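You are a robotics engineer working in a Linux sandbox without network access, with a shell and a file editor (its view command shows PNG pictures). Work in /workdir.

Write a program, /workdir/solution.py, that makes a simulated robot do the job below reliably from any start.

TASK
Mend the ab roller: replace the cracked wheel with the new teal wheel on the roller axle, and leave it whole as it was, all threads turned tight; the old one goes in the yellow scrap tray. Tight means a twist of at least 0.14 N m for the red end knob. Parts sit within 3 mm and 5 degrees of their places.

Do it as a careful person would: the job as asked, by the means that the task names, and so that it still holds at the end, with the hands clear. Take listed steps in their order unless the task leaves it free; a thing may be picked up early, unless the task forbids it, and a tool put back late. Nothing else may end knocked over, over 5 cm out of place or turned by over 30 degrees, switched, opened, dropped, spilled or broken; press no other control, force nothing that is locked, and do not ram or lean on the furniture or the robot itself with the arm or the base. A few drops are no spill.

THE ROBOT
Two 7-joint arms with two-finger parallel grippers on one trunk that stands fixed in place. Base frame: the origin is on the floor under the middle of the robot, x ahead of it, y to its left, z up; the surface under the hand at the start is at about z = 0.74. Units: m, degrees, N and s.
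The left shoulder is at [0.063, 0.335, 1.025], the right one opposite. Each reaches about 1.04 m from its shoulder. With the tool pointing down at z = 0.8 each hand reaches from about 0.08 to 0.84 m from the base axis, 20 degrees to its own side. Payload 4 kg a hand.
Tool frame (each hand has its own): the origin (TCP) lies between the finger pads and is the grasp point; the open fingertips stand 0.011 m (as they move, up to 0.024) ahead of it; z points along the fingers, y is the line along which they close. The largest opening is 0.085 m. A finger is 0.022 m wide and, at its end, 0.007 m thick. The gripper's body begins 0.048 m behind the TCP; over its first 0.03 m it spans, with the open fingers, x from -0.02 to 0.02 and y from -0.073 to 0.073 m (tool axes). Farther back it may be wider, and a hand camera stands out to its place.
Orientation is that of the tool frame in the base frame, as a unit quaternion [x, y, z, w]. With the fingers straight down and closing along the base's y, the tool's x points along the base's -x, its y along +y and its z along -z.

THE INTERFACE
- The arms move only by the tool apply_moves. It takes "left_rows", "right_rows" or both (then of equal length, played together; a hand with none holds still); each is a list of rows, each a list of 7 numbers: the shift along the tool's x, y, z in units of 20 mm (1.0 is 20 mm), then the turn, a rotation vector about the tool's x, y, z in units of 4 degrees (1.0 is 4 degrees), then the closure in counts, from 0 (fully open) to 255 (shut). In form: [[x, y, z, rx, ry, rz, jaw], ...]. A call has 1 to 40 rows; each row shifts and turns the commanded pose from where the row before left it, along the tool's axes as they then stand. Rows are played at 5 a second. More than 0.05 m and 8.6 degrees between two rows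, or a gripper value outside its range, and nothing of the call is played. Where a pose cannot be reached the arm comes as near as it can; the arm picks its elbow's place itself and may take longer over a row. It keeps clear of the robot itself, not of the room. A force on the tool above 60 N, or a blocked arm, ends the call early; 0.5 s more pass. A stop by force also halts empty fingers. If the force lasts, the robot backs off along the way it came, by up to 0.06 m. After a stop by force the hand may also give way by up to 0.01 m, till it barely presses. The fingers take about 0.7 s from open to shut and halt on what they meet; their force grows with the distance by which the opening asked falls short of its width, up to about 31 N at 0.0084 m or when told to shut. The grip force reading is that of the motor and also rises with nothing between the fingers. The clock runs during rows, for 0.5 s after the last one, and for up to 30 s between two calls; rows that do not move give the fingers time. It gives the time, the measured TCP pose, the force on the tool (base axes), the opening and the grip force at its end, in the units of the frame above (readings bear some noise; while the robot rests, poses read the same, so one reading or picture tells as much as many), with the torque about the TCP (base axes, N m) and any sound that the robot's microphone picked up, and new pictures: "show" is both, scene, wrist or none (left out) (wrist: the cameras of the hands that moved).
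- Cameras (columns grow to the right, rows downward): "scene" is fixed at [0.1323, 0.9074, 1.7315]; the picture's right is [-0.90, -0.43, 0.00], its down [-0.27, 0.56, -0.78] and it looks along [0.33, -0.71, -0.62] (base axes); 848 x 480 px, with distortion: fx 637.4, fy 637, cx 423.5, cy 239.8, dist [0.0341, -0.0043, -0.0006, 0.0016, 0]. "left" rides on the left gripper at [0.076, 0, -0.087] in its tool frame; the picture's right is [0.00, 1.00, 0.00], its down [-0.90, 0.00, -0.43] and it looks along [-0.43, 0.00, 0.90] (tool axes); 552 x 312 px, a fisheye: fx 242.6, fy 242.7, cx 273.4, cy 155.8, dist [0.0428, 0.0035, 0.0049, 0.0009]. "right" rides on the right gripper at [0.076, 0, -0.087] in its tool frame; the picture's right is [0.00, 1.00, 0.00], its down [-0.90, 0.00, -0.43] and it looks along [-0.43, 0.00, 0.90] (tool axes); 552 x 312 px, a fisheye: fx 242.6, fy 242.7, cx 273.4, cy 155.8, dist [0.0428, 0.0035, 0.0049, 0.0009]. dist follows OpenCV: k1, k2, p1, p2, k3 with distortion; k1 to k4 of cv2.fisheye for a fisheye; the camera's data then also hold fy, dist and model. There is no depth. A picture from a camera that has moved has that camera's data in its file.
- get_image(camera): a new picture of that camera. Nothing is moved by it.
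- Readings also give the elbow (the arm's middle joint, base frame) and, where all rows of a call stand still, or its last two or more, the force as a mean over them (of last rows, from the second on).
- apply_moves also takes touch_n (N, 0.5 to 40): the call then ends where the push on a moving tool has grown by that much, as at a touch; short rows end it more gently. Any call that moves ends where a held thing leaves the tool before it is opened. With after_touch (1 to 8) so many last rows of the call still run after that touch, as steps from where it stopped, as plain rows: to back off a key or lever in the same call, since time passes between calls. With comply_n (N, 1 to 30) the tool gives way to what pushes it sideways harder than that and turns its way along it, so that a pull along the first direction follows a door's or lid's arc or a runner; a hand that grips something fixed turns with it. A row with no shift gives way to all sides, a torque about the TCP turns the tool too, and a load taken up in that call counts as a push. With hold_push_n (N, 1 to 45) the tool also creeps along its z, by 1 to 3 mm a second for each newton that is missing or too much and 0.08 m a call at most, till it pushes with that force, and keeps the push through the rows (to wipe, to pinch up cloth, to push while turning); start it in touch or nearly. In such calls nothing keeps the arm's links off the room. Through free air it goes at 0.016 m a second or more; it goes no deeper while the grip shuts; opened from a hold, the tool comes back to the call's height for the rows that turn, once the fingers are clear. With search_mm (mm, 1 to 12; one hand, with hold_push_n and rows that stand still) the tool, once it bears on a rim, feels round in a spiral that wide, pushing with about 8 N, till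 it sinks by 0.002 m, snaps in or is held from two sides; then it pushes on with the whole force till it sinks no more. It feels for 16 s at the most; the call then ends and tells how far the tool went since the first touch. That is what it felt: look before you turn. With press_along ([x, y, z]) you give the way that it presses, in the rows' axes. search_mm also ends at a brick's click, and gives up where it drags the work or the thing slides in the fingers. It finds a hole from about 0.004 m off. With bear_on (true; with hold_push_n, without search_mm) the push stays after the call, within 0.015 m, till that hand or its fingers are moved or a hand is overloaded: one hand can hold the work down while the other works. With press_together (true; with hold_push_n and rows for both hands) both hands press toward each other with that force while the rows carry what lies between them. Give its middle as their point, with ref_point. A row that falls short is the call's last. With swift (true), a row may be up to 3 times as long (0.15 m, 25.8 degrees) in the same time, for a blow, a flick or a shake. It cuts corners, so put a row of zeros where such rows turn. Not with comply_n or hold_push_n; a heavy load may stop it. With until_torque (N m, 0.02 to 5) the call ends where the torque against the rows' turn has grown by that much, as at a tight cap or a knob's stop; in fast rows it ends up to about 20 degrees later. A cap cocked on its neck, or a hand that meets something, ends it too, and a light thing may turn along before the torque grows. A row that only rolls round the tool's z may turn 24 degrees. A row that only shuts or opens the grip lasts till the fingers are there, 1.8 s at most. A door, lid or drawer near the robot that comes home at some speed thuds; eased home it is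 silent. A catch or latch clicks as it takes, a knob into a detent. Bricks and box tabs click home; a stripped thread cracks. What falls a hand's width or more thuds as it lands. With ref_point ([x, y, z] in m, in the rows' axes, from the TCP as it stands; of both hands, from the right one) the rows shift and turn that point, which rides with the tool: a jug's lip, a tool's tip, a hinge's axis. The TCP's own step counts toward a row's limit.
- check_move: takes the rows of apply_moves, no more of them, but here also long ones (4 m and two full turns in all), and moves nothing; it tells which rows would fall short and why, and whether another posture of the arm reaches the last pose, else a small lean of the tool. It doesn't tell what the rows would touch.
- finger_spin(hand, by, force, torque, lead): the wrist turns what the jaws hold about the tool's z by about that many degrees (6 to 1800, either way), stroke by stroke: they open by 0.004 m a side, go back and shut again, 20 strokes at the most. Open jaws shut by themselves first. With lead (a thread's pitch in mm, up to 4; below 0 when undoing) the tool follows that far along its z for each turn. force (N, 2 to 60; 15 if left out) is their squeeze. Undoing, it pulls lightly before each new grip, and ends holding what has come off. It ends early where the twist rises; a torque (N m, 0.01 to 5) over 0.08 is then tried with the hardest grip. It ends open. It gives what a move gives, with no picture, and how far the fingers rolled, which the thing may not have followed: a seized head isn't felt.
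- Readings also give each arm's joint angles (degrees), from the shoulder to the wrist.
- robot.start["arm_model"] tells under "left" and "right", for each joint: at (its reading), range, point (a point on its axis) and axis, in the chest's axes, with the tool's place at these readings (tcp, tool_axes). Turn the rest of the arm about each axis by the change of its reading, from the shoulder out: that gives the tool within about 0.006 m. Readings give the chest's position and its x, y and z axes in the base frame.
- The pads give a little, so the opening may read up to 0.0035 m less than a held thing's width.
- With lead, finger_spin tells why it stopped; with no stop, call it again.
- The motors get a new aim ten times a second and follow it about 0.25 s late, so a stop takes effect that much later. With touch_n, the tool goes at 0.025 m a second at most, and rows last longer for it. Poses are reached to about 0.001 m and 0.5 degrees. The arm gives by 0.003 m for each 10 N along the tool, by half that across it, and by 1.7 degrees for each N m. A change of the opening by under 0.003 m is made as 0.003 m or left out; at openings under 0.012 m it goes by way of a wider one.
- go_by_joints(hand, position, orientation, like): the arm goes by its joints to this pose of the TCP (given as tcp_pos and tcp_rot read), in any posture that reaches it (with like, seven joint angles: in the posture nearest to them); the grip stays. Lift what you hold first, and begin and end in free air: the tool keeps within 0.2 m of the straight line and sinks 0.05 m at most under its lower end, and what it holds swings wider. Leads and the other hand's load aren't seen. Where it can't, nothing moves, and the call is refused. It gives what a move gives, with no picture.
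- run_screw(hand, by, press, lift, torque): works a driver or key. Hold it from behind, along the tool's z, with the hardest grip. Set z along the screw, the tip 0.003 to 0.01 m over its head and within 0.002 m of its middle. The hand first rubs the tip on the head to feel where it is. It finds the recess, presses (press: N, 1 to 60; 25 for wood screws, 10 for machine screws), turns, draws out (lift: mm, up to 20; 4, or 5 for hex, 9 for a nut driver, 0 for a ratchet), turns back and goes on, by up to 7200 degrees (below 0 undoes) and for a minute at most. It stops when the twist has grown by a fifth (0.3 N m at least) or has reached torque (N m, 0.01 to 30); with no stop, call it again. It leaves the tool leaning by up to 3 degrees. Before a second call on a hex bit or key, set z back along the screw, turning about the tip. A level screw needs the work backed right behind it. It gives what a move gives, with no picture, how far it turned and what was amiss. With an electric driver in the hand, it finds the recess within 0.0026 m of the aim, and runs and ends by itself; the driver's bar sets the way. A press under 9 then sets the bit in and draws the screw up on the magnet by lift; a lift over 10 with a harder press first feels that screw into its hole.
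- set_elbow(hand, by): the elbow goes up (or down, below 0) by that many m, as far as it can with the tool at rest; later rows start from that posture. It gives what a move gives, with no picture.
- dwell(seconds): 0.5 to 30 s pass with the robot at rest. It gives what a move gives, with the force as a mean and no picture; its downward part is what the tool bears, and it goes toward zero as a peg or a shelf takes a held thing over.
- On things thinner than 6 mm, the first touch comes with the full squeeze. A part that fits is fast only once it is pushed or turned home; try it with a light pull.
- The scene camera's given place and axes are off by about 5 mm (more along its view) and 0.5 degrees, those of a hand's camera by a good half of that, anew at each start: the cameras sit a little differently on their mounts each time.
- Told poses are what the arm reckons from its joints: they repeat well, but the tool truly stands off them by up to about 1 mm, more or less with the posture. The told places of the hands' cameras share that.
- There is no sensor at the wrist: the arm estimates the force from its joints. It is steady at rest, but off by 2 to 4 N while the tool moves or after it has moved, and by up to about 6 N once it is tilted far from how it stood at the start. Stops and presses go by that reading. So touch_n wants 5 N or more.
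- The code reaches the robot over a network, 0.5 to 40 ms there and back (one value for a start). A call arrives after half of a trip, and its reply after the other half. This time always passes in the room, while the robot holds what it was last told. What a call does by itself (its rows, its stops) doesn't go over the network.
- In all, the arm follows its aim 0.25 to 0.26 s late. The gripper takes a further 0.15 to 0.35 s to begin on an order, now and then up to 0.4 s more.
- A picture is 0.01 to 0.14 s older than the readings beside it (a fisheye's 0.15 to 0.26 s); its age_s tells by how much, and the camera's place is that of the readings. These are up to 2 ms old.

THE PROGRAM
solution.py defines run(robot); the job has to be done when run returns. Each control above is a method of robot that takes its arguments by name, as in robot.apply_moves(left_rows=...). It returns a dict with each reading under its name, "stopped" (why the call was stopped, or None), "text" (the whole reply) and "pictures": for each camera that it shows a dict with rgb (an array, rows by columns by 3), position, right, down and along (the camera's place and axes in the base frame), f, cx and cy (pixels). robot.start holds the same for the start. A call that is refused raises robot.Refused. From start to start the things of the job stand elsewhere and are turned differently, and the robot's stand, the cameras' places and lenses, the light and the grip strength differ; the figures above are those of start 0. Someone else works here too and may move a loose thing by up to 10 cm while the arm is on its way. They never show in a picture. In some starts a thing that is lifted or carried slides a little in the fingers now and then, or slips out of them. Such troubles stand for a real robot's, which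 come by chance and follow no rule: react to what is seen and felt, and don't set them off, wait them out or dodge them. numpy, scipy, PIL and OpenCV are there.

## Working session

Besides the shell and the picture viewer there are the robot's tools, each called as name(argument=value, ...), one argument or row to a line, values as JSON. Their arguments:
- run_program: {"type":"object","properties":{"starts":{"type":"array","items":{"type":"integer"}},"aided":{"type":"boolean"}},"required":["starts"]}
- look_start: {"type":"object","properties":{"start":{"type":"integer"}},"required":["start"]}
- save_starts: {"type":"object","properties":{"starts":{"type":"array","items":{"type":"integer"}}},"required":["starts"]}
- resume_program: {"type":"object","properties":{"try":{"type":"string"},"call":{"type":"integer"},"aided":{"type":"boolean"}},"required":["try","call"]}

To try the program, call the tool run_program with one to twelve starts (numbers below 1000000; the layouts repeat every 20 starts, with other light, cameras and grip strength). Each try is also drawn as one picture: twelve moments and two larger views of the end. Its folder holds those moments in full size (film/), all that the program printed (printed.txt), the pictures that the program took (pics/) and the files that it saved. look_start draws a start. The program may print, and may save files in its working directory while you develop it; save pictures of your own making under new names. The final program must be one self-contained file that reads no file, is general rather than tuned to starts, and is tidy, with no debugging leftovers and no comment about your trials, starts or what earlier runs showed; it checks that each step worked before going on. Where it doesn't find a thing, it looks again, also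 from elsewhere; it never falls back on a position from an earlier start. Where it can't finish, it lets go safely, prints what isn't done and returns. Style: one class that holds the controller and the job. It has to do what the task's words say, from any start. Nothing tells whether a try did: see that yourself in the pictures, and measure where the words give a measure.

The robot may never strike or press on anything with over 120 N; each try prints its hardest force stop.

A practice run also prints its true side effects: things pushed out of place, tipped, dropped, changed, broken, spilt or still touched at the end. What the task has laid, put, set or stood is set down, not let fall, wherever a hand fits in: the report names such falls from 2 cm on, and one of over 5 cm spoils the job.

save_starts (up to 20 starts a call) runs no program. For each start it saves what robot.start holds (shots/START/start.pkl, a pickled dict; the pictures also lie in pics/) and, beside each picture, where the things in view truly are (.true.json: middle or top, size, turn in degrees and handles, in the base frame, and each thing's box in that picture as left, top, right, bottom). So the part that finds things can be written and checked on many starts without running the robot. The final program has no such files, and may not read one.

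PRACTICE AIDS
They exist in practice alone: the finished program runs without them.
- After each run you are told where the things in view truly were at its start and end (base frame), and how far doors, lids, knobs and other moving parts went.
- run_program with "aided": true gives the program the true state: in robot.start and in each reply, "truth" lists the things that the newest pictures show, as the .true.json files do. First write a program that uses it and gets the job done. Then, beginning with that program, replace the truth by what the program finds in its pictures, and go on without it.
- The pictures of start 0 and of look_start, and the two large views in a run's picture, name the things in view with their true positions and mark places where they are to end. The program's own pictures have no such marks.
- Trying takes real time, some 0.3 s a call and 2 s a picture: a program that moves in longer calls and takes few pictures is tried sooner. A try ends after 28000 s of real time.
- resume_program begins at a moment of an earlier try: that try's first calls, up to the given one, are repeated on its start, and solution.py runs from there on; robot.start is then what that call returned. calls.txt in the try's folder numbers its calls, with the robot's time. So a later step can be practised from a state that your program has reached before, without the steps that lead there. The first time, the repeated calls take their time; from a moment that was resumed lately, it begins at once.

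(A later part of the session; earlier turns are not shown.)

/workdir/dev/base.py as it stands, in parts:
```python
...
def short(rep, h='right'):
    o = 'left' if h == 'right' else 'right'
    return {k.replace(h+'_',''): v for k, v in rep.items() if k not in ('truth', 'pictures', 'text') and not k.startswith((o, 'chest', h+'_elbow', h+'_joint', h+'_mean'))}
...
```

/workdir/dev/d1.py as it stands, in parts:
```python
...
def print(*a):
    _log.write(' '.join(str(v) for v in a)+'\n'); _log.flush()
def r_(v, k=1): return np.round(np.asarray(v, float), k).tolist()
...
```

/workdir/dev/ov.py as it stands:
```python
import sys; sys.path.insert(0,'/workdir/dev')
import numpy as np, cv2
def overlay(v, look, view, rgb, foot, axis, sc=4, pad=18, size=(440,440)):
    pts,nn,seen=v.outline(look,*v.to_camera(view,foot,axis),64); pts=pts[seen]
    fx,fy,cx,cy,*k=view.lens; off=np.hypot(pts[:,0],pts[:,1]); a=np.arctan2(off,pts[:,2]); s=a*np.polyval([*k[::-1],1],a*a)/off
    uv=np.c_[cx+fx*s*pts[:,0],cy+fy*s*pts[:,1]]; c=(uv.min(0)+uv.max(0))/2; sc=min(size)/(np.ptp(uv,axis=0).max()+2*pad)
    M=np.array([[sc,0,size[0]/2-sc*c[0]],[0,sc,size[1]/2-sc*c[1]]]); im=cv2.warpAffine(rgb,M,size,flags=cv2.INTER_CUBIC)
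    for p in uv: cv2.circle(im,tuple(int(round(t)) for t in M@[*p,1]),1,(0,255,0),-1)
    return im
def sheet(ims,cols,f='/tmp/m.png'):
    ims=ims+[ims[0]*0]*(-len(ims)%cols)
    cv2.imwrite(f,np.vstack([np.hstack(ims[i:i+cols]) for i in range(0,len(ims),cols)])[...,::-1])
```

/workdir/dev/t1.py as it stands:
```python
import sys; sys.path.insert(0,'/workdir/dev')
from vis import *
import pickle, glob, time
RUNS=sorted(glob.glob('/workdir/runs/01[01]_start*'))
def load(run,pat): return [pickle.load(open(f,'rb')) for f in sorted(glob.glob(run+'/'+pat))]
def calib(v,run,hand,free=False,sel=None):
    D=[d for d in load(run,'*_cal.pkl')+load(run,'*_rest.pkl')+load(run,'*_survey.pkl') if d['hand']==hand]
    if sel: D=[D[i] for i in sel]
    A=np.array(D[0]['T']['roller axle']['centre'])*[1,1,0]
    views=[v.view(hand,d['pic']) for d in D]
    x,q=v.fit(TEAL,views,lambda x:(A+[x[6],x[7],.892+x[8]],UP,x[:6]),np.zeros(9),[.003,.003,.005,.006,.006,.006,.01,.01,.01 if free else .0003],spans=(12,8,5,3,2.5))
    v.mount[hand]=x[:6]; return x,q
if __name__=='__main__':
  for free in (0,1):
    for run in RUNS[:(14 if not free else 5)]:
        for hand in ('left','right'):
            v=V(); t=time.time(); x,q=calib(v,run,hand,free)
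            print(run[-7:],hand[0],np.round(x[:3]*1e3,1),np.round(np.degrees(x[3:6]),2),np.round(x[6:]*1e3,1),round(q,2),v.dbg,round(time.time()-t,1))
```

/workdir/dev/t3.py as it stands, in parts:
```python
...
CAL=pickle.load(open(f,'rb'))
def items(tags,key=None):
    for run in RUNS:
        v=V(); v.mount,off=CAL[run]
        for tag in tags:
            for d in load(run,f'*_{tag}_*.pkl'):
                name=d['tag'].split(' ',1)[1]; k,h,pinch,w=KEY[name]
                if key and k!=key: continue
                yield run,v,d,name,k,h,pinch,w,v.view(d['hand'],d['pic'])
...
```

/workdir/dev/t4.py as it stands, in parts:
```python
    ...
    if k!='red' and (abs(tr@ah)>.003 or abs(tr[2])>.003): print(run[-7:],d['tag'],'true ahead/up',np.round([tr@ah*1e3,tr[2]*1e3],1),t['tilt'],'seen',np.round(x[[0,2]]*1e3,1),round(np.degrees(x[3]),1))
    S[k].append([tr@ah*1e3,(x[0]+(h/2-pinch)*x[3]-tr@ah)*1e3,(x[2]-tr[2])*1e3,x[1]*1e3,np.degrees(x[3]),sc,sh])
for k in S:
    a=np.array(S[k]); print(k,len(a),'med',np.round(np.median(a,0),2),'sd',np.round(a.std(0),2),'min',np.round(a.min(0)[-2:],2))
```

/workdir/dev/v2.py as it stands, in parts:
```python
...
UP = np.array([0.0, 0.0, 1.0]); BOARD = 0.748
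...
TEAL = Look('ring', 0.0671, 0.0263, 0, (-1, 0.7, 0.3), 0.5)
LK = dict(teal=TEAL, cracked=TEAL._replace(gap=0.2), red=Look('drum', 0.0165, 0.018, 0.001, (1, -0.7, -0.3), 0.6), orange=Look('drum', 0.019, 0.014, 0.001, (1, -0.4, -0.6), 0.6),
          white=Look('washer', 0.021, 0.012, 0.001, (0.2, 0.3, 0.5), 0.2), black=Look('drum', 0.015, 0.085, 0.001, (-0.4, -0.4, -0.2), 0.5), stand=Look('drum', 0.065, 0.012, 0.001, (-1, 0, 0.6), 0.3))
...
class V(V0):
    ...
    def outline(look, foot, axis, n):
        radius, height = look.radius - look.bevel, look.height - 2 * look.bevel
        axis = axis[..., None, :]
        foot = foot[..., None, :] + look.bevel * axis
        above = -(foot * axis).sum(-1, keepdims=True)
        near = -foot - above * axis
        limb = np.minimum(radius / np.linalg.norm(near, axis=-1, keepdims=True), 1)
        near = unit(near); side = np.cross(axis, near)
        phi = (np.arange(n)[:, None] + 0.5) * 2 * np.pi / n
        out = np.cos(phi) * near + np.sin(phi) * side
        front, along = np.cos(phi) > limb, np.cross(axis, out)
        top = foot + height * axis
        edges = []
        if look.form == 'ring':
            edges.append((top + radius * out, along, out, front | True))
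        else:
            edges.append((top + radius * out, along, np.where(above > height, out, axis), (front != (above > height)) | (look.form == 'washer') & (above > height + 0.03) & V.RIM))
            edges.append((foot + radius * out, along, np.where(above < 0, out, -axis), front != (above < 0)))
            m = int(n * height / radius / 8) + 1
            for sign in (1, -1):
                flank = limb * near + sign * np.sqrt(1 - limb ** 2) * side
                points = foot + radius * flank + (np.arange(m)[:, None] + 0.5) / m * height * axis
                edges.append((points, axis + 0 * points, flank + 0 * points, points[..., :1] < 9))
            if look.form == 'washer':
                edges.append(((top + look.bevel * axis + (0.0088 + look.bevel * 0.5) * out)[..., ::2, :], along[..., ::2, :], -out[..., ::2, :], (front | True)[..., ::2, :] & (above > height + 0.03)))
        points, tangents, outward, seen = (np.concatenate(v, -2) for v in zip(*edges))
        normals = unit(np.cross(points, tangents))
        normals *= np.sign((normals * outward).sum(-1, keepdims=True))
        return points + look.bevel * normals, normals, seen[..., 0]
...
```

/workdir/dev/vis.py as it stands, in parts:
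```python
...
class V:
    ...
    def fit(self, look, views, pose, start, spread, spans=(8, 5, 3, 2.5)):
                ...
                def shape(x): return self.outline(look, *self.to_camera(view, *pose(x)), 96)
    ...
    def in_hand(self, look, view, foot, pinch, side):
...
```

```bash
cd /workdir && sed -i "s/S\[k\].append/S[k,d['tag'].split()[0]].append/; s/^for k in S:/for k in sorted(S):/" dev/t4.py && python dev/t4.py 1 | grep -E "white'|black'|orange'"; python - <<'E'
import sys; sys.path.insert(0,'/workdir/dev')
from t3 import *
import ov
LK['white']=LK['white']._replace(radius=.02075,height=.0123);LK['black']=LK['black']._replace(radius=.0125,height=.0865)
ims=[]
for key in('black','white'):
  n=0
  for run,v,d,name,k,h,pinch,w,view in items(['above'],key):
    if run.endswith('t11'): continue
    pos,rot=d['pose']; nom=pos+rot@[.011,0,np.sqrt(.0571**2-(w/2-.005)**2)-.032]-pinch*UP; ah=np.cross(rot[:,1],UP)
    x,sc,sh=v.in_hand(LK[k],view,nom,pinch,rot[:,1]); ax=np.cos(x[3])*UP+np.sin(x[3])*ah
    print(key,run[-7:],np.round(x*1e3,1),round(sc,2),round(sh,2))
    if n<4: ims.append(ov.overlay(v,LK[k],view,d['pic']['rgb'],nom+x[0]*ah+x[1]*rot[:,1]+(x[2]+pinch)*UP-pinch*ax,ax,size=(360,360))); n+=1
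ov.sheet(ims,4)
E
```

```text
('black', 'above') 12 med [ 0.04 -0.67 -1.66  0.1  -0.34  0.86  0.75] sd [0.61 0.96 0.33 0.69 0.95 0.06 0.05] min [0.67 0.64]
('black', 'lifted') 12 med [ 0.16 -0.55 -1.43  0.05 -0.23  0.95  0.78] sd [0.62 0.96 0.26 0.78 0.42 0.02 0.03] min [0.91 0.73]
('black', 'lowered') 12 med [  0.02 -16.27  -1.21   0.21  -1.7    0.87   0.56] sd [0.48 7.82 0.56 1.2  1.47 0.05 0.07] min [0.75 0.45]
('black', 'off') 12 med [ 2.300e-01 -1.787e+01 -8.900e-01  1.000e-02 -1.000e+00  6.100e-01
('orange', 'above') 12 med [ 0.14 -0.05  0.12 -0.02 -0.44  0.92  0.95] sd [0.79 1.12 0.3  0.78 0.54 0.03 0.02] min [0.85 0.92]
('orange', 'lifted') 12 med [ 0.11  0.45 -0.01 -0.11 -0.27  0.83  0.97] sd [0.53 1.2  0.47 0.69 1.77 0.03 0.1 ] min [0.76 0.63]
('orange', 'lowered') 12 med [-0.09  0.34 -0.05  0.07 -0.33  0.83  0.98] sd [0.72 0.98 0.56 0.71 0.31 0.03 0.01] min [0.76 0.96]
('orange', 'off') 12 med [-0.04  0.09 -0.31  0.06 -0.62  0.93  0.95] sd [0.88 0.96 0.28 0.7  0.29 0.03 0.02] min [0.86 0.93]
('white', 'above') 11 med [-0.05 -0.91 -0.11 -0.06 -0.1   0.99  0.91] sd [0.81 0.9  0.47 0.65 0.82 0.02 0.17] min [0.93 0.5 ]
('white', 'lifted') 11 med [ 0.12  2.21 -0.57  0.05  0.31  0.61  0.54] sd [0.53 2.13 1.57 0.74 3.16 0.12 0.15] min [0.44 0.34]
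('white', 'lowered') 12 med [ 0.06  1.68 -0.13  0.04 -0.3   0.67  0.66] sd [0.59 1.45 0.56 0.75 0.72 0.09 0.15] min [0.47 0.3 ]
('white', 'off') 12 med [ 0.27 -1.16  0.06 -0.06  0.05  0.99  0.92] sd [0.71 0.73 0.42 0.71 0.35 0.02 0.11] min [0.94 0.54]
black start10 [ -2.1   1.3  -1.5 -45.8] 0.86 0.73
black _start6 [ -1.    0.4  -1.4 -11.3] 0.84 0.76
black _start0 [ -1.4   0.3  -1.5 -30.3] 0.84 0.81
black _start1 [ 1.6 -0.3 -2.1 -8.8] 0.89 0.79
black start12 [-0.6 -0.8 -1.2  5.5] 0.77 0.77
black start13 [-0.9 -0.8 -1.2 -3. ] 0.9 0.76
black _start2 [-2.1  1.1 -1.7  0.6] 0.87 0.72
black _start3 [ 0.3  0.1 -1.2 12.8] 0.87 0.74
black _start5 [ -1.3   1.   -2.3 -19.6] 0.67 0.64
black _start7 [-0.5 -0.6 -1.7  2.9] 0.86 0.74
black _start8 [ 1.6 -0.  -1.3 11.5] 0.84 0.78
black _start9 [  0.9   0.1  -1.5 -12.4] 0.85 0.68
white start10 [ 4.1  0.2 -5.3  0.2] 0.13 0.13
white _start6 [-1.2  0.2  1.5 -6.1] 1.0 0.94
white _start0 [-0.3  0.4  0.3 -6.6] 0.99 0.58
white _start1 [ 0.3 -0.8  1.   6.6] 0.98 0.88
white start12 [-1.4 -0.6  0.4 -0.5] 0.96 0.95
white start13 [ 0.1 -0.9 -1.4  4.8] 0.93 0.57
white _start2 [-0.9  1.2  0.1  2.6] 0.95 0.5
white _start3 [-3.2  0.2 -5.7 44.3] 0.99 0.91
white _start5 [-1.8  1.   0.4 -1.8] 0.98 0.91
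white _start7 [ -1.2  -0.5   0.1 -13.2] 0.99 0.95
white _start8 [ 1.  -0.2  0.3 -2.3] 0.99 0.92
white _start9 [-0.3 -0.1 -0.1 -2.4] 1.0 0.9
```

View /tmp/m.png

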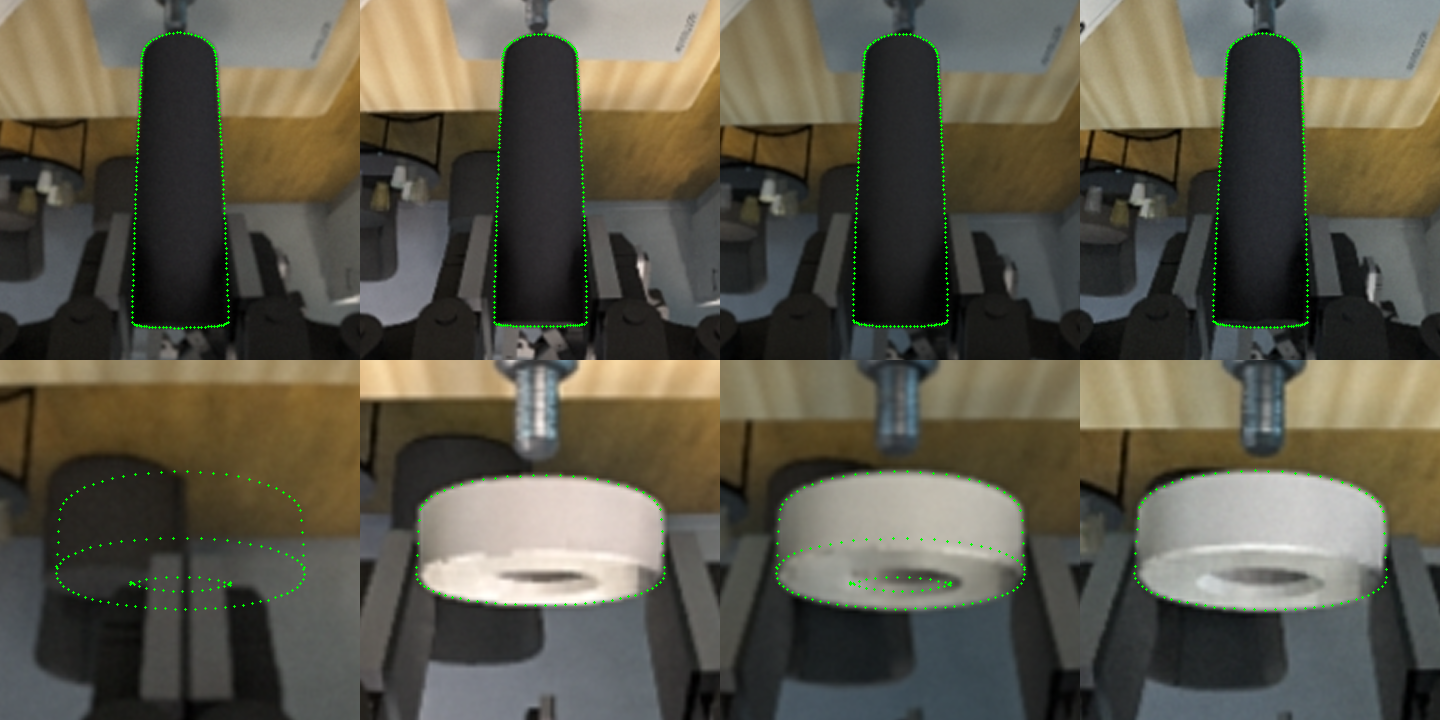

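```bash
cd /workdir && sed -i 's/height + 0.03/height + 0.045/g' dev/v2.py && cat > dev/t5.py <<'E'
import sys; sys.path.insert(0,'/workdir/dev')
from t3 import *
LK['white']=LK['white']._replace(radius=.0208,height=.0123); LK['orange']=LK['orange']._replace(radius=.0188,height=.0142); LK['red']=LK['red']._replace(radius=.0161,height=.0189); LK['black']=LK['black']._replace(radius=.0125,height=.0865)
S=collections.defaultdict(list)
for run,v,d,name,k,h,pinch,w,view in items(['above']):
    if d['width']<.02 or run.endswith('t11'): continue
    pos,rot=d['pose']; t=d['T'][name]; off=np.r_[CAL[run][1][d['hand']],0]
    if k=='red': nom=pos-UP*.0245
    else: nom=pos+rot@[.011,0,np.sqrt(.0571**2-(w/2-.005)**2)-.032]-pinch*UP
    side=rot[:,1]; ah=np.cross(side,UP); tr=np.array(t['centre'])-h/2*UP-nom
    x,sc,sh=v.in_hand(LK[k],view,nom,pinch,side)
    A=np.array(d['T']['roller axle']['centre'])*[1,1,0]; A0=np.array(load(run,'001_survey.pkl')[0]['T']['roller axle']['centre'])*[1,1,0]
    ring=[np.nan]*2
    seat={'orange':.844,'white':.892,'black':.892,'red':.892}.get(k,.844 if 'upper' in name else None)
    if seat:
        f=A0+off+seat*UP; y,q=v.fit(TEAL,[view],lambda y:(f+[*y,0],UP),[0,0],[.003,.003],(5,3,2.5)); ring=off+[*y,0]; ring=[ring@side,ring@ah] if q>.4 else [np.nan]*2
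    xa=x[0]+(h/2-pinch)*x[3]
    S[k].append(np.array([off@side+tr@side, off@side+tr@side-x[1], ring[0]+tr@side-x[1], off@ah, off@ah+tr@ah-xa, ring[1]+tr@ah-xa])*1e3)
print('lat: nominal, inhand, inhand+ring | ahead: axle only, inhand, inhand+ring')
for k in sorted(S):
    a=np.array(S[k]); print(k,len(a),'mean',np.round(np.nanmean(a,0),1),'sd',np.round(np.nanstd(a,0),2),np.isnan(a[:,2]).sum())
E
python dev/t5.py
```

```text
lat: nominal, inhand, inhand+ring | ahead: axle only, inhand, inhand+ring
black 12 mean [ 0.  -0.1 -0.5 -0.6 -0.2 -0.3] sd [0.6  0.26 0.43 0.91 0.3  0.61] 0
orange 12 mean [ 0.1  0.1  0.  -0.6 -0.7 -0.9] sd [0.71 0.31 0.45 0.91 0.33 0.61] 0
red 11 mean [-0.5 -0.1  0.3 -0.3 -0.1  0.7] sd [0.87 0.42 0.6  0.57 0.49 0.44] 0
teal 24 mean [ 0.3 -0.1 -0.3 -0.  -0.5 -0.4] sd [0.54 0.3  0.72 0.52 0.38 0.78] 12
white 11 mean [ 0.   0.1 -0.3 -0.6 -0.2 -0.3] sd [0.72 0.38 0.44 0.95 0.47 0.65] 0
```

```bash
cd /workdir && cat > dev/m2.py <<'E'
"""Mends an ab roller that stands upright in its stand.

The left hand holds the axle while the right one undoes the end knob. The parts come off one by one and are set
down on the mat, the cracked wheel goes into the scrap tray, and the roller is built up again with the new wheel.
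Everything is found by fitting its outline to the pictures of the hand cameras.
"""
from collections import namedtuple
from itertools import product

import cv2
import numpy as np
from scipy.spatial.transform import Rotation

UP = np.array([0.0, 0.0, 1.0])

# The work place: heights, and (middle, half size) of mat and leaflet as seen from the stand.
TABLE, MAT, TRAY_FLOOR, TRAY_RIM, LEAFLET_TOP = 0.740, 0.748, 0.752, 0.776, 1.005
MAT_AREA = (-0.05, 0.0), (0.165, 0.43)
LEAFLET_AREA = (0.228, 0.0), (0.10, 0.21)
TRAY_HALF = 0.095

# The roller in its stand: heights of the lower handle, of the shaft's end and of the threaded stud on it.
HANDLE, SHAFT_TOP, STUD_TOP = 0.817, 1.015, 1.034
LEAD = 0.00125
TIGHT = 0.14

# The arms. A heading is the way the hand faces, a tilt is how far its fingers swing that way from straight down.
SHOULDER = {'left': np.array([0.06, 0.33, 1.025]), 'right': np.array([0.06, -0.33, 1.025])}
OTHER = {'left': 'right', 'right': 'left'}
HEADING = {'left': -90.0, 'right': 90.0}
TILT, HOLD_HEADING, STROKE = 42.0, -75.0, 280.0
TRAVEL, OPEN = 1.085, 0.065
START_POSTURE = [27, 12, 0, 72, 0, 97, 153]
HOLD_POSTURE = [-18, 20, -15, 110, 90, -75, -45]
HAND = np.array([point for x0, x1, y, z0, z1 in [(-0.011, 0.011, 0.042, -0.014, 0.024), (-0.02, 0.02, 0.056, -0.04, -0.02),
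                                                 (-0.02, 0.02, 0.073, -0.08, -0.045), (-0.056, 0.04, 0.04, -0.24, -0.08),
                                                 (0.06, 0.097, 0.02, -0.122, -0.08)]
                 for point in product(np.linspace(x0, x1, 3), np.linspace(-y, y, 7), np.linspace(z0, z1, 5))])

# Offsets (along the heading, across it) that are tried in turn where a part catches on the axle.
NUDGES = np.array([(0, 0), (2, 0), (-2, 0), (0, 2), (0, -2), (4, 0), (-4, 0), (2, 2), (-2, 2), (2, -2), (-2, -2)]) / 1000

View = namedtuple('View', 'hand rgb eye axes lens')

# How a thing looks: its outline, the mix of red, green and blue in which it stands out and by how much, and its colour.
Look = namedtuple('Look', 'form radius height bevel tint contrast hue saturation')
TEAL = Look('ring', 0.0671, 0.0263, 0.0, (-1, 0.7, 0.3), 0.5, (145, 205), (0.45, 1))
FADED = Look('ring', 0.0671, 0.0263, 0.0, (-1, 0.7, 0.3), 0.2, (90, 215), (0.05, 0.65))
RED = Look('drum', 0.0161, 0.0189, 0.001, (1, -0.7, -0.3), 0.6, (-25, 12), (0.4, 1))
ORANGE = Look('drum', 0.0188, 0.0142, 0.001, (1, -0.4, -0.6), 0.6, (12, 36), (0.55, 1))
WHITE = Look('washer', 0.0208, 0.0123, 0.001, (0.2, 0.3, 0.5), 0.2, (-30, 330), (0, 0.35))
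BLACK = Look('drum', 0.015, 0.0865, 0.001, (-0.4, -0.4, -0.2), 0.5, (-30, 330), (0, 0.5))
BLUE = Look('drum', 0.065, 0.012, 0.001, (-0.8, -0.4, 0.5), 0.4, (190, 250), (0.3, 1))

# A part: the hand that takes it, its size, where (pinch) and how (width, shut) it is gripped, the height of its foot
# on the axle, and where it waits on the mat.
Part = namedtuple('Part', 'name hand look radius height pinch width shut seat spot')
KNOB = Part('end knob', 'right', RED, 0.017, 0.018, 0.001, 0.033, 0.022, 1.024, (0.03, -0.375))
GRIP = Part('grip', 'right', BLACK, 0.015, 0.085, 0.052, 0.030, 0.021, 0.938, (-0.16, -0.14))
COLLAR = Part('collar', 'right', WHITE, 0.021, 0.012, 0.002, 0.042, 0.031, 0.926, (-0.16, -0.255))
WHEEL = Part('upper wheel', 'left', TEAL, 0.075, 0.034, 0.024, 0.044, 0.033, 0.892, (-0.10, 0.195))
SPACER = Part('spacer', 'right', ORANGE, 0.019, 0.014, 0.002, 0.038, 0.027, 0.878, (-0.16, -0.37))
CRACKED = Part('cracked wheel', 'right', FADED, 0.075, 0.034, 0.024, 0.044, 0.033, 0.844, (-0.135, -0.05))
NEW = Part('new wheel', 'left', TEAL, 0.075, 0.034, 0.024, 0.044, 0.033, 0.844, (0.035, 0.335))


class Mender:
    class Setback(RuntimeError):
        """A step went wrong in a way that a new look and another attempt may put right."""

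    def __init__(self, robot):
        self.robot = robot
        self.state = dict(robot.start)
        self.aim = {hand: self.pose(hand) for hand in HEADING}
        self.opening = {hand: 0.085 for hand in HEADING}
        self.mount = {hand: np.zeros(6) for hand in HEADING}
        self.origin = self.tray = self.posture = None
        self.axle, self.stand = {}, {}
        self.stack = [CRACKED, SPACER, WHEEL, COLLAR, GRIP, KNOB]
        self.place = {}
        self.held, self.offset, self.tilt = None, None, TILT
        self.holding = False
        self.undone = self.screwed = 0.0
        self.tight = False

    # ---------------------------------------------------------------- geometry

    @staticmethod
    def unit(vectors):
        return vectors / np.linalg.norm(vectors, axis=-1, keepdims=True)

    @staticmethod
    def ahead(heading):
        return np.array([np.cos(np.radians(heading)), np.sin(np.radians(heading)), 0.0])

    @staticmethod
    def grid(middle, reach, step):
        ticks = step * np.arange(-round(reach / step), round(reach / step) + 1)
        return middle + np.stack(np.meshgrid(ticks, ticks, 0), -1).reshape(-1, 3)

    @staticmethod
    def outside(points, middle, half):
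        """How far points lie outside a rectangle, seen from above."""
        return (np.abs(points[..., :2] - middle[:2]) - half).max(-1)

    @staticmethod
    def apart(a, b):
        return np.linalg.norm((a - b)[..., :2], axis=-1)

    def frame(self, heading, tilt=0.0):
        front, tilt = self.ahead(heading), np.radians(tilt)
        x, z = -front * np.cos(tilt) - UP * np.sin(tilt), front * np.sin(tilt) - UP * np.cos(tilt)
        return np.column_stack([x, np.cross(z, x), z])

    def plumb(self, hand, pos, heading, reach=0.731):
        """The tool pointing down, leant no more than the arm needs to reach the place."""
        out = pos - SHOULDER[hand]
        for lean in np.radians(np.arange(0, 30, 0.25)):
            rot = Rotation.from_rotvec(lean * self.unit(np.cross(out, UP))).as_matrix() @ self.frame(heading)
            if np.linalg.norm(out - 0.3094 * rot[:, 2]) < reach:
                break
        return rot

    def grasp(self, part, foot, heading, tilt):
        """The pose in which the lowest point of the pads is on the part's axis, at its pinch height."""
        rot = self.frame(heading, tilt)
        tip = np.sqrt(0.0571 ** 2 - (part.width / 2 - 0.005) ** 2) - 0.032
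        return foot + part.pinch * UP - rot @ [0.011 * tilt / TILT, 0, tip], rot

    def seat(self, part):
        return self.axle[part.hand] + part.seat * UP

    def off_mat(self, points):
        return self.outside(points - self.origin, *MAT_AREA)

    def ground(self, points):
        in_tray = self.outside(points, self.tray, TRAY_HALF) < 0
        return np.select([in_tray, self.off_mat(points) < 0], [TRAY_FLOOR, MAT], TABLE)

    def room(self, part, places, rot, offset=None):
        """The least gap between the hand at these places, with the part in it at `offset`, and all other things."""
        points = HAND @ rot.T
        if offset is not None:
            points = np.r_[points, [rot @ offset + part.radius * self.ahead(a) for a in range(0, 360, 15)]]
        points = np.reshape(places, (-1, 1, 3)) + points
        axle = self.axle[part.hand]
        wheels = max([p.seat + p.height for p in self.stack if p.look.form == 'ring'], default=MAT + BLUE.height)
        things = [(self.apart(points, foot) - p.radius, foot[2] + p.height) for p, foot in self.place.items() if p is not part]
        things += [(self.apart(points, axle) - WHEEL.radius, wheels),
                   (self.apart(points, axle) - COLLAR.radius, KNOB.seat + KNOB.height),
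                   (self.outside(points, self.tray, TRAY_HALF), TRAY_RIM),
                   (self.outside(points - self.origin, *LEAFLET_AREA), LEAFLET_TOP)]
        return min(np.maximum(gap, points[..., 2] - top).min() for gap, top in things)

    # ---------------------------------------------------------------- moving

    def pose(self, hand):
        return np.array(self.state[hand + '_tcp_pos']), Rotation.from_quat(self.state[hand + '_tcp_rot']).as_matrix()

    def call(self, control, **args):
        reply = getattr(self.robot, control)(**args)
        self.state.update(reply)
        return reply['stopped']

    def play(self, hand, rows, **options):
        """Plays rows of shifts and turns, and tells whether a touch ended them."""
        jaw = int(np.clip(round((0.0853 - self.opening[hand]) / 0.000335), 0, 255))
        for first in range(0, len(rows), 40):
            batch = [[*map(float, row), jaw] for row in rows[first:first + 40]]
            pos, rot = self.aim[hand]
            for row in batch:
                pos, rot = pos + 0.02 * rot @ row[:3], rot @ Rotation.from_rotvec(4 * np.radians(row[3:6])).as_matrix()
            stopped = self.call('apply_moves', **{hand + '_rows': batch}, **options)
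            # Rows count from the commanded pose, which is not told: reckon it, and let the readings correct that.
            seen_pos, seen_rot = self.pose(hand)
            shift, turn = seen_pos - pos, Rotation.from_matrix(rot.T @ seen_rot).as_rotvec()
            gain = 1 if stopped or np.linalg.norm(shift) > 0.004 or np.linalg.norm(turn) > 0.03 else 0.35
            self.aim[hand] = pos + gain * shift, rot @ Rotation.from_rotvec(gain * turn).as_matrix()
            part = self.held
            if part and part.hand == hand and ('left the tool' in str(stopped) or not self.gripping(part)):
                self.held, self.place[part] = None, self.foot()
                raise self.Setback('it slipped out of the fingers')
            if stopped and 'touch_n' not in options:
                raise self.Setback(stopped)
            if stopped:
                return True
        return False

    def rows_to(self, start, pos, rot, count):
        turn = Rotation.from_matrix(start[1].T @ rot).as_rotvec() / count
        shift = start[1].T @ (pos - start[0]) / count
        return [[*Rotation.from_rotvec(-turn * i).apply(shift) / 0.02, *np.degrees(turn) / 4] for i in range(count)]

    def move(self, hand, pos, rot, step=0.04, **options):
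        start = self.aim[hand]
        angle = np.degrees(Rotation.from_matrix(start[1].T @ rot).magnitude())
        count = int(max(np.linalg.norm(pos - start[0]) / step, angle / 8)) + 1
        return self.play(hand, self.rows_to(start, pos, rot, count), **options)

    def settle(self, hand, pos, rot, step=0.02):
        """Moves to a pose and makes sure that the hand is there."""
        for _ in range(3):
            self.move(hand, pos, rot, step)
            miss = np.linalg.norm(self.pose(hand)[0] - pos)
            if miss < 0.0006:
                break
        if miss > 0.004:
            raise self.Setback('the hand does not reach its place')

    def feel(self, hand, pos, rot, force=6):
        """Moves slowly until the hand touches something, and tells how far it fell short."""
        touched = self.move(hand, pos, rot, step=0.005, touch_n=force)
        return np.linalg.norm(self.pose(hand)[0] - pos) if touched else 0.0

    def roll(self, hand, angle):
        count = int(abs(angle) / 23.9) + 1
        self.play(hand, [[0, 0, 0, 0, 0, angle / (4 * count)]] * count)

    def fingers(self, hand, opening):
        self.opening[hand] = opening
        self.play(hand, [[0] * 6])

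    def travel(self, hand, pos, rot, height=TRAVEL):
        """Goes up, across and down. The wrist rolls the long way round where the short one is past its limit."""
        here, turned = self.pose(hand)
        if here[2] < height - 0.005:
            self.move(hand, np.r_[here[:2], height], turned)
        out = here - SHOULDER[hand]
        now, then = (np.degrees(np.arctan2(-r[1, 0], -r[0, 0]) - np.arctan2(out[1], out[0])) % 360 for r in (turned, rot))
        if abs(now - then) > 170:
            self.roll(hand, now - then)
        self.move(hand, np.r_[pos[:2], max(pos[2], height)], rot)
        if pos[2] < height:
            self.move(hand, pos, rot)

    def by_joints(self, hand, pos, rot, like):
        self.call('go_by_joints', hand=hand, position=[float(v) for v in pos],
                  orientation=[float(v) for v in Rotation.from_matrix(rot).as_quat()], like=list(like))
        self.aim[hand] = self.pose(hand)

    def in_reach(self, hand, pos, rot):
        rows = [[*map(float, row), 0] for row in self.rows_to(self.aim[hand], pos, rot, 1)]
        return 'every row is in reach' in self.robot.check_move(**{hand + '_rows': rows})['text']

    def rest(self, hand):
        """Takes the hand to its own side, from where it sees the stand."""
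        pos = self.axle[hand] - 0.22 * self.ahead(HEADING[hand]) + [-0.04, 0, TRAVEL]
        if np.linalg.norm(self.pose(hand)[0] - pos) > 0.01 and not (hand == 'left' and self.holding):
            self.travel(hand, pos, self.frame(HEADING[hand], TILT))

    # ---------------------------------------------------------------- seeing

    def look(self, hand):
        self.call('dwell', seconds=0.5)
        return self.view(hand, self.robot.get_image(camera=hand)['pictures'][hand])

    @staticmethod
    def view(hand, picture):
        rgb = cv2.GaussianBlur(picture['rgb'].astype(np.float32), (0, 0), 0.7)
        axes = np.array([picture[key] for key in ('right', 'down', 'along')])
        lens = (picture['f'], picture['fy'], picture['cx'], picture['cy'], *picture['dist'])
        return View(hand, rgb, np.array(picture['position']), axes, lens)

    def to_camera(self, view, points, axis=UP, mount=None):
        mount = self.mount[view.hand] if mount is None else mount
        turn = Rotation.from_rotvec(mount[3:]).as_matrix()
        return ((points - view.eye) @ view.axes.T - mount[:3]) @ turn, axis @ view.axes.T @ turn

    @staticmethod
    def colours(view, points):
        """The colours that the fisheye sees at points given in its own frame, and which of them are in the picture."""
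        fx, fy, cx, cy, *distortion = view.lens
        off = np.hypot(points[..., 0], points[..., 1]) + 1e-9
        angle = np.arctan2(off, points[..., 2])
        scale = angle * np.polyval([*distortion[::-1], 1], angle ** 2) / off
        u, v = cx + fx * scale * points[..., 0], cy + fy * scale * points[..., 1]
        inside = (u > 1) & (u < view.rgb.shape[1] - 2) & (v > 1) & (v < view.rgb.shape[0] - 2) & (angle < 1.03)
        u, v = (np.where(inside, w, 0).astype(np.float32).reshape(len(w), -1) for w in (u, v))
        return cv2.remap(view.rgb, u, v, cv2.INTER_LINEAR).reshape(points.shape), inside

    @staticmethod
    def coloured(rgb, hues, saturations):
        hue, saturation, _ = cv2.cvtColor(np.float32(rgb).reshape(1, -1, 3), cv2.COLOR_RGB2HSV)[0].T
        hue = (hue + 30) % 360 - 30
        return (hues[0] <= hue) & (hue <= hues[1]) & (saturations[0] <= saturation) & (saturation <= saturations[1])

    def outline(self, look, foot, axis, count):
        """Points on the edges of a round thing, their outward normals and whether they show, in the camera's frame."""
        radius, height = look.radius - look.bevel, look.height - 2 * look.bevel
        foot = foot[..., None, :] + look.bevel * axis[..., None, :]
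        axis = np.broadcast_to(axis[..., None, :], foot.shape)
        eye_height = -(foot * axis).sum(-1, keepdims=True)
        to_eye = -foot - eye_height * axis
        limb = np.minimum(radius / np.linalg.norm(to_eye, axis=-1, keepdims=True), 1)
        near, side = self.unit(to_eye), self.unit(np.cross(axis, to_eye))
        angle = (np.arange(count)[:, None] + 0.5) * 2 * np.pi / count
        out = np.cos(angle) * near + np.sin(angle) * side
        along, front, top = np.cross(axis, out), np.cos(angle) > limb, foot + height * axis
        if look.form == 'ring':
            edges = [(top + radius * out, along, out, True)]
        else:
            above, below = eye_height > height, eye_height < 0
            face = (eye_height > height + 0.045) & (look.form == 'washer')
            edges = [(top + radius * out, along, np.where(above, out, axis), (front != above) | face),
                     (foot + radius * out, along, np.where(below, out, -axis), front != below)]
            steps = int(count * look.height / look.radius / 8) + 1
            for sign in (1, -1):
                flank = limb * near + sign * np.sqrt(1 - limb ** 2) * side
                edges.append((foot + radius * flank + (np.arange(steps)[:, None] + 0.5) / steps * height * axis, axis, flank, True))
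            if look.form == 'washer':
                edges.append((top + look.bevel * axis + 0.0093 * out[..., ::2, :], along[..., ::2, :], -out[..., ::2, :], face))
        points, tangents, outward, shown = (np.concatenate(v, -2) for v in zip(*(np.broadcast_arrays(*e) for e in edges)))
        normals = self.unit(np.cross(points, tangents))
        normals *= np.sign((normals * outward).sum(-1, keepdims=True))
        return points + look.bevel * normals, normals, shown[..., 0]

    def score(self, look, view, feet, axis=UP):
        """For each place, how well the thing's outline stands out there (1 at best)."""
        scores = []
        for first in range(0, len(feet), 4000):
            points, normals, shown = self.outline(look, *self.to_camera(view, feet[first:first + 4000], axis), 24)
            (inner, a), (outer, b) = (self.colours(view, points + gap * normals) for gap in (-0.003, 0.003))
            contrast = (inner - outer) @ look.tint / ((inner + outer).mean(-1) / 2 + 15)
            scores.append((np.tanh(contrast / look.contrast) * (shown & a & b)).sum(1) / shown.sum(1))
        return np.concatenate(scores)

    def fit(self, look, views, pose, spread, spans=(5, 3, 2.5)):
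        """Finds the x, expected within `spread` of zero, for which the outline at pose(x) lies on the pictures' edges.

        Gives x and the share of the outline that then lies within a pixel of an edge.
        """
        x, stiffness = np.zeros(len(spread)), np.diag(1 / np.square(spread))
        for span in spans:
            steps = np.arange(-span - 1, span + 1.01, 0.25)
            slopes, shifts, total = [], [], 0
            for view in views:
                (points, normals, shown), *varied = (self.outline(look, *self.to_camera(view, *pose(x + change)), 96)
                                                     for change in [0, *1e-5 * np.eye(len(x))])
                pixel = np.linalg.norm(points, axis=1, keepdims=True) / view.lens[0]
                rgb, inside = self.colours(view, points[:, None] + steps[:, None] * (pixel * normals)[:, None])
                tint = rgb @ look.tint / (rgb.mean((1, 2))[:, None] + 15)
                fall = tint[:, :-8] - tint[:, 8:]
                best, shown = fall.argmax(1), shown & inside.all(1)
                sharp = shown & (fall.max(1) > 0.06) & (best > 0) & (best < fall.shape[1] - 1)
                slopes.append(np.transpose([((v[0] - points) * normals / pixel).sum(1) / 1e-5 for v in varied])[sharp])
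                shifts.append(steps[4:-4][best][sharp])
                total += shown.sum()
            slopes, shifts = np.concatenate(slopes), np.concatenate(shifts)
            miss = np.zeros(len(shifts))
            for _ in range(8):
                weighted = slopes.T / (1 + (miss / 0.7) ** 2) / 4
                step = np.linalg.solve(weighted @ slopes + stiffness, weighted @ shifts - stiffness @ x)
                miss = slopes @ step - shifts
            x = x + step
        return x, (np.abs(miss) < 1).sum() / max(total, 1)

    def shows(self, look, view, foot):
        """Whether most of what lies just within the outline has the thing's colour."""
        points, normals, shown = self.outline(look, *self.to_camera(view, foot), 48)
        rgb, inside = self.colours(view, points - 0.003 * normals)
        return self.coloured(rgb, look.hue, look.saturation)[shown & inside].sum() > 0.4 * shown.sum()

    def locate(self, look, view, feet, least=0.3):
        """The foot of an upright thing that is at one of these places, or None."""
        scores = self.score(look, view, feet)
        for _ in range(4):
            if scores.max() < least:
                break
            start = feet[scores.argmax()]
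            shift, share = self.fit(look, [view], lambda x: (start + [*x, 0], UP), [0.01, 0.01])
            foot = start + [*shift, 0]
            if share > least and self.shows(look, view, foot):
                return foot
            scores[self.apart(feet, start) < 0.02] = 0
        return None

    def sighted(self, part, foot, reach):
        """Looks for a part from where its hand is, close to where it should be."""
        return self.locate(part.look, self.look(part.hand), self.grid(foot, reach, 0.003))

    def tray_in(self, view):
        """The middle of the yellow tray, or None."""
        points = self.grid(self.origin + (MAT + TRAY_RIM) / 2 * UP, 0.48, 0.002)
        side = round(len(points) ** 0.5)
        rgb, inside = self.colours(view, self.to_camera(view, points)[0].reshape(side, side, 3))
        yellow = self.coloured(rgb, (38, 70), (0.7, 1)) & inside.ravel() & (self.off_mat(points) < 0.025)
        mask = cv2.morphologyEx(np.uint8(yellow).reshape(side, side), cv2.MORPH_OPEN, np.ones((3, 3)))
        _, labels, stats, _ = cv2.connectedComponentsWithStats(cv2.morphologyEx(mask, cv2.MORPH_CLOSE, np.ones((21, 21))))
        if len(stats) > 1:
            blob = points[labels.ravel() == 1 + stats[1:, cv2.CC_STAT_AREA].argmax()]
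            if np.all(np.abs(np.ptp(blob[:, :2], axis=0) - 0.22) < 0.04):
                return np.r_[(blob.min(0) + blob.max(0))[:2] / 2, TRAY_FLOOR]
        return None

    def survey(self):
        """Finds the roller and the tray from above."""
        for hand, y in (('right', -0.16), ('left', 0.16)):
            try:
                self.by_joints(hand, [0.42, y, 1.17], self.frame(0), START_POSTURE)
            except self.robot.Refused:
                self.move(hand, np.array([0.42, y, 1.17]), self.frame(0))
        views = []
        for x, y in ((0.42, 0.16), (0.52, 0.2), (0.34, 0.25), (0.5, 0.12)):
            for hand, pos in (('right', np.array([x, -y, 1.17])), ('left', np.array([x, y, 1.17]))):
                self.move(hand, pos, self.plumb(hand, pos, 0))
                views.append(self.look(hand))
            feet = self.grid(np.array([0.55, 0, WHEEL.seat]), 0.27, 0.003)
            found = [foot for foot in (self.locate(TEAL, view, feet, 0.5) for view in views) if foot is not None]
            if found:
                self.origin = found[0] * [1, 1, 0]
                self.tray = next((tray for tray in map(self.tray_in, views) if tray is not None), None)
                if self.tray is not None:
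                    return
        raise RuntimeError('the scrap tray is not to be seen' if found else 'the roller is not to be seen')

    def calibrate(self, hand):
        """Looks at the upper wheel from several sides, to learn how the camera sits and where exactly the axle is."""
        heading, sign = HEADING[hand], 1 if hand == 'left' else -1
        self.axle[hand] = self.origin
        views = [self.look(hand)]
        pos = self.origin + [-0.02, 0.02 * sign, 1.10]
        self.move(hand, pos, self.plumb(hand, pos, 0, 0.71))
        views.append(self.look(hand))
        for _ in range(2):
            self.roll(hand, -135 * sign)
            views.append(self.look(hand))
        for height in (TRAVEL, 0.97):
            self.move(hand, self.origin - 0.07 * self.ahead(heading) + height * UP, self.frame(heading, TILT))
            views.append(self.look(hand))
        self.rest(hand)
        views.append(self.look(hand))
        foot = self.origin + WHEEL.seat * UP
        x, share = self.fit(TEAL, views, lambda x: (foot + x[6:], UP, x[:6]),
                            [0.003, 0.003, 0.005, 0.006, 0.006, 0.006, 0.01, 0.01, 0.0003], (12, 8, 5, 3, 2.5))
        if share < 0.5:
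            raise RuntimeError(f'the {hand} camera does not show the roller where it should be')
        self.mount[hand], self.axle[hand] = x[:6], self.origin + [*x[6:8], 0]
        self.stand[hand] = self.locate(BLUE, views[-1], self.grid(self.axle[hand] + MAT * UP, 0.012, 0.003))

    def follow_stand(self, hand):
        """Sees from the resting hand whether the stand was shifted."""
        if self.stand[hand] is not None:
            foot = self.locate(BLUE, self.look(hand), self.grid(self.stand[hand], 0.11, 0.003))
            if foot is not None and self.apart(foot, self.stand[hand]) > 0.0015:
                shift = foot - self.stand[hand]
                for known in (self.axle, self.stand):
                    known.update({side: place + shift for side, place in known.items() if place is not None})

    def search(self, part):
        """Finds a part anew, on the axle or lying about, starting from where it last was."""
        hand, heading = part.hand, HEADING[part.hand]
        if part in self.stack:
            self.stack.remove(part)
        last = self.place.pop(part, self.seat(part))
        on_axle = self.apart(last, self.axle[hand]) < 0.03
        seat = self.seat(part) if part is not KNOB else self.axle[hand] + min(last[2], STUD_TOP) * UP
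        feet = self.grid(self.origin, 0.5, 0.003)
        feet = feet[(self.off_mat(feet) < 0.07) & (self.outside(feet - self.origin, *LEAFLET_AREA) > 0)]
        for foot in self.place.values():
            feet = feet[self.apart(feet, foot) > 0.025]
        feet[:, 2] = self.ground(feet)
        side = -self.ahead(heading)
        over = [self.origin + 0.3 * side - [0.12, 0, 0], self.origin + 0.14 * side - [0.15, 0, 0], self.origin + 0.36 * side]
        posts = [(self.axle[hand] + 0.08 * side, TILT) if on_axle else (last, 0)] + [(pos, 0) for pos in over]
        for pos, tilt in posts:
            self.travel(hand, np.r_[pos[:2], TRAVEL], self.frame(heading, tilt))
            view = self.look(hand)
            if on_axle and self.locate(part.look, view, self.grid(seat, 0.009, 0.003)) is not None:
                self.stack.append(part)
                return
            for places in (feet[self.apart(feet, last) < 0.13], feet):
                foot = self.locate(part.look, view, places, 0.4) if len(places) else None
                if foot is not None:
                    self.place[part] = foot
                    return
        raise RuntimeError(f'the {part.name} is not to be found')

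    # ---------------------------------------------------------------- handling parts

    def gripping(self, part):
        return part.shut + 0.0025 < self.state[part.hand + '_width'] < part.width + 0.004

    def foot(self, hand=None):
        pos, rot = self.pose(hand or self.held.hand)
        return pos + rot @ self.offset
E
echo
```

```text
(no output)
```

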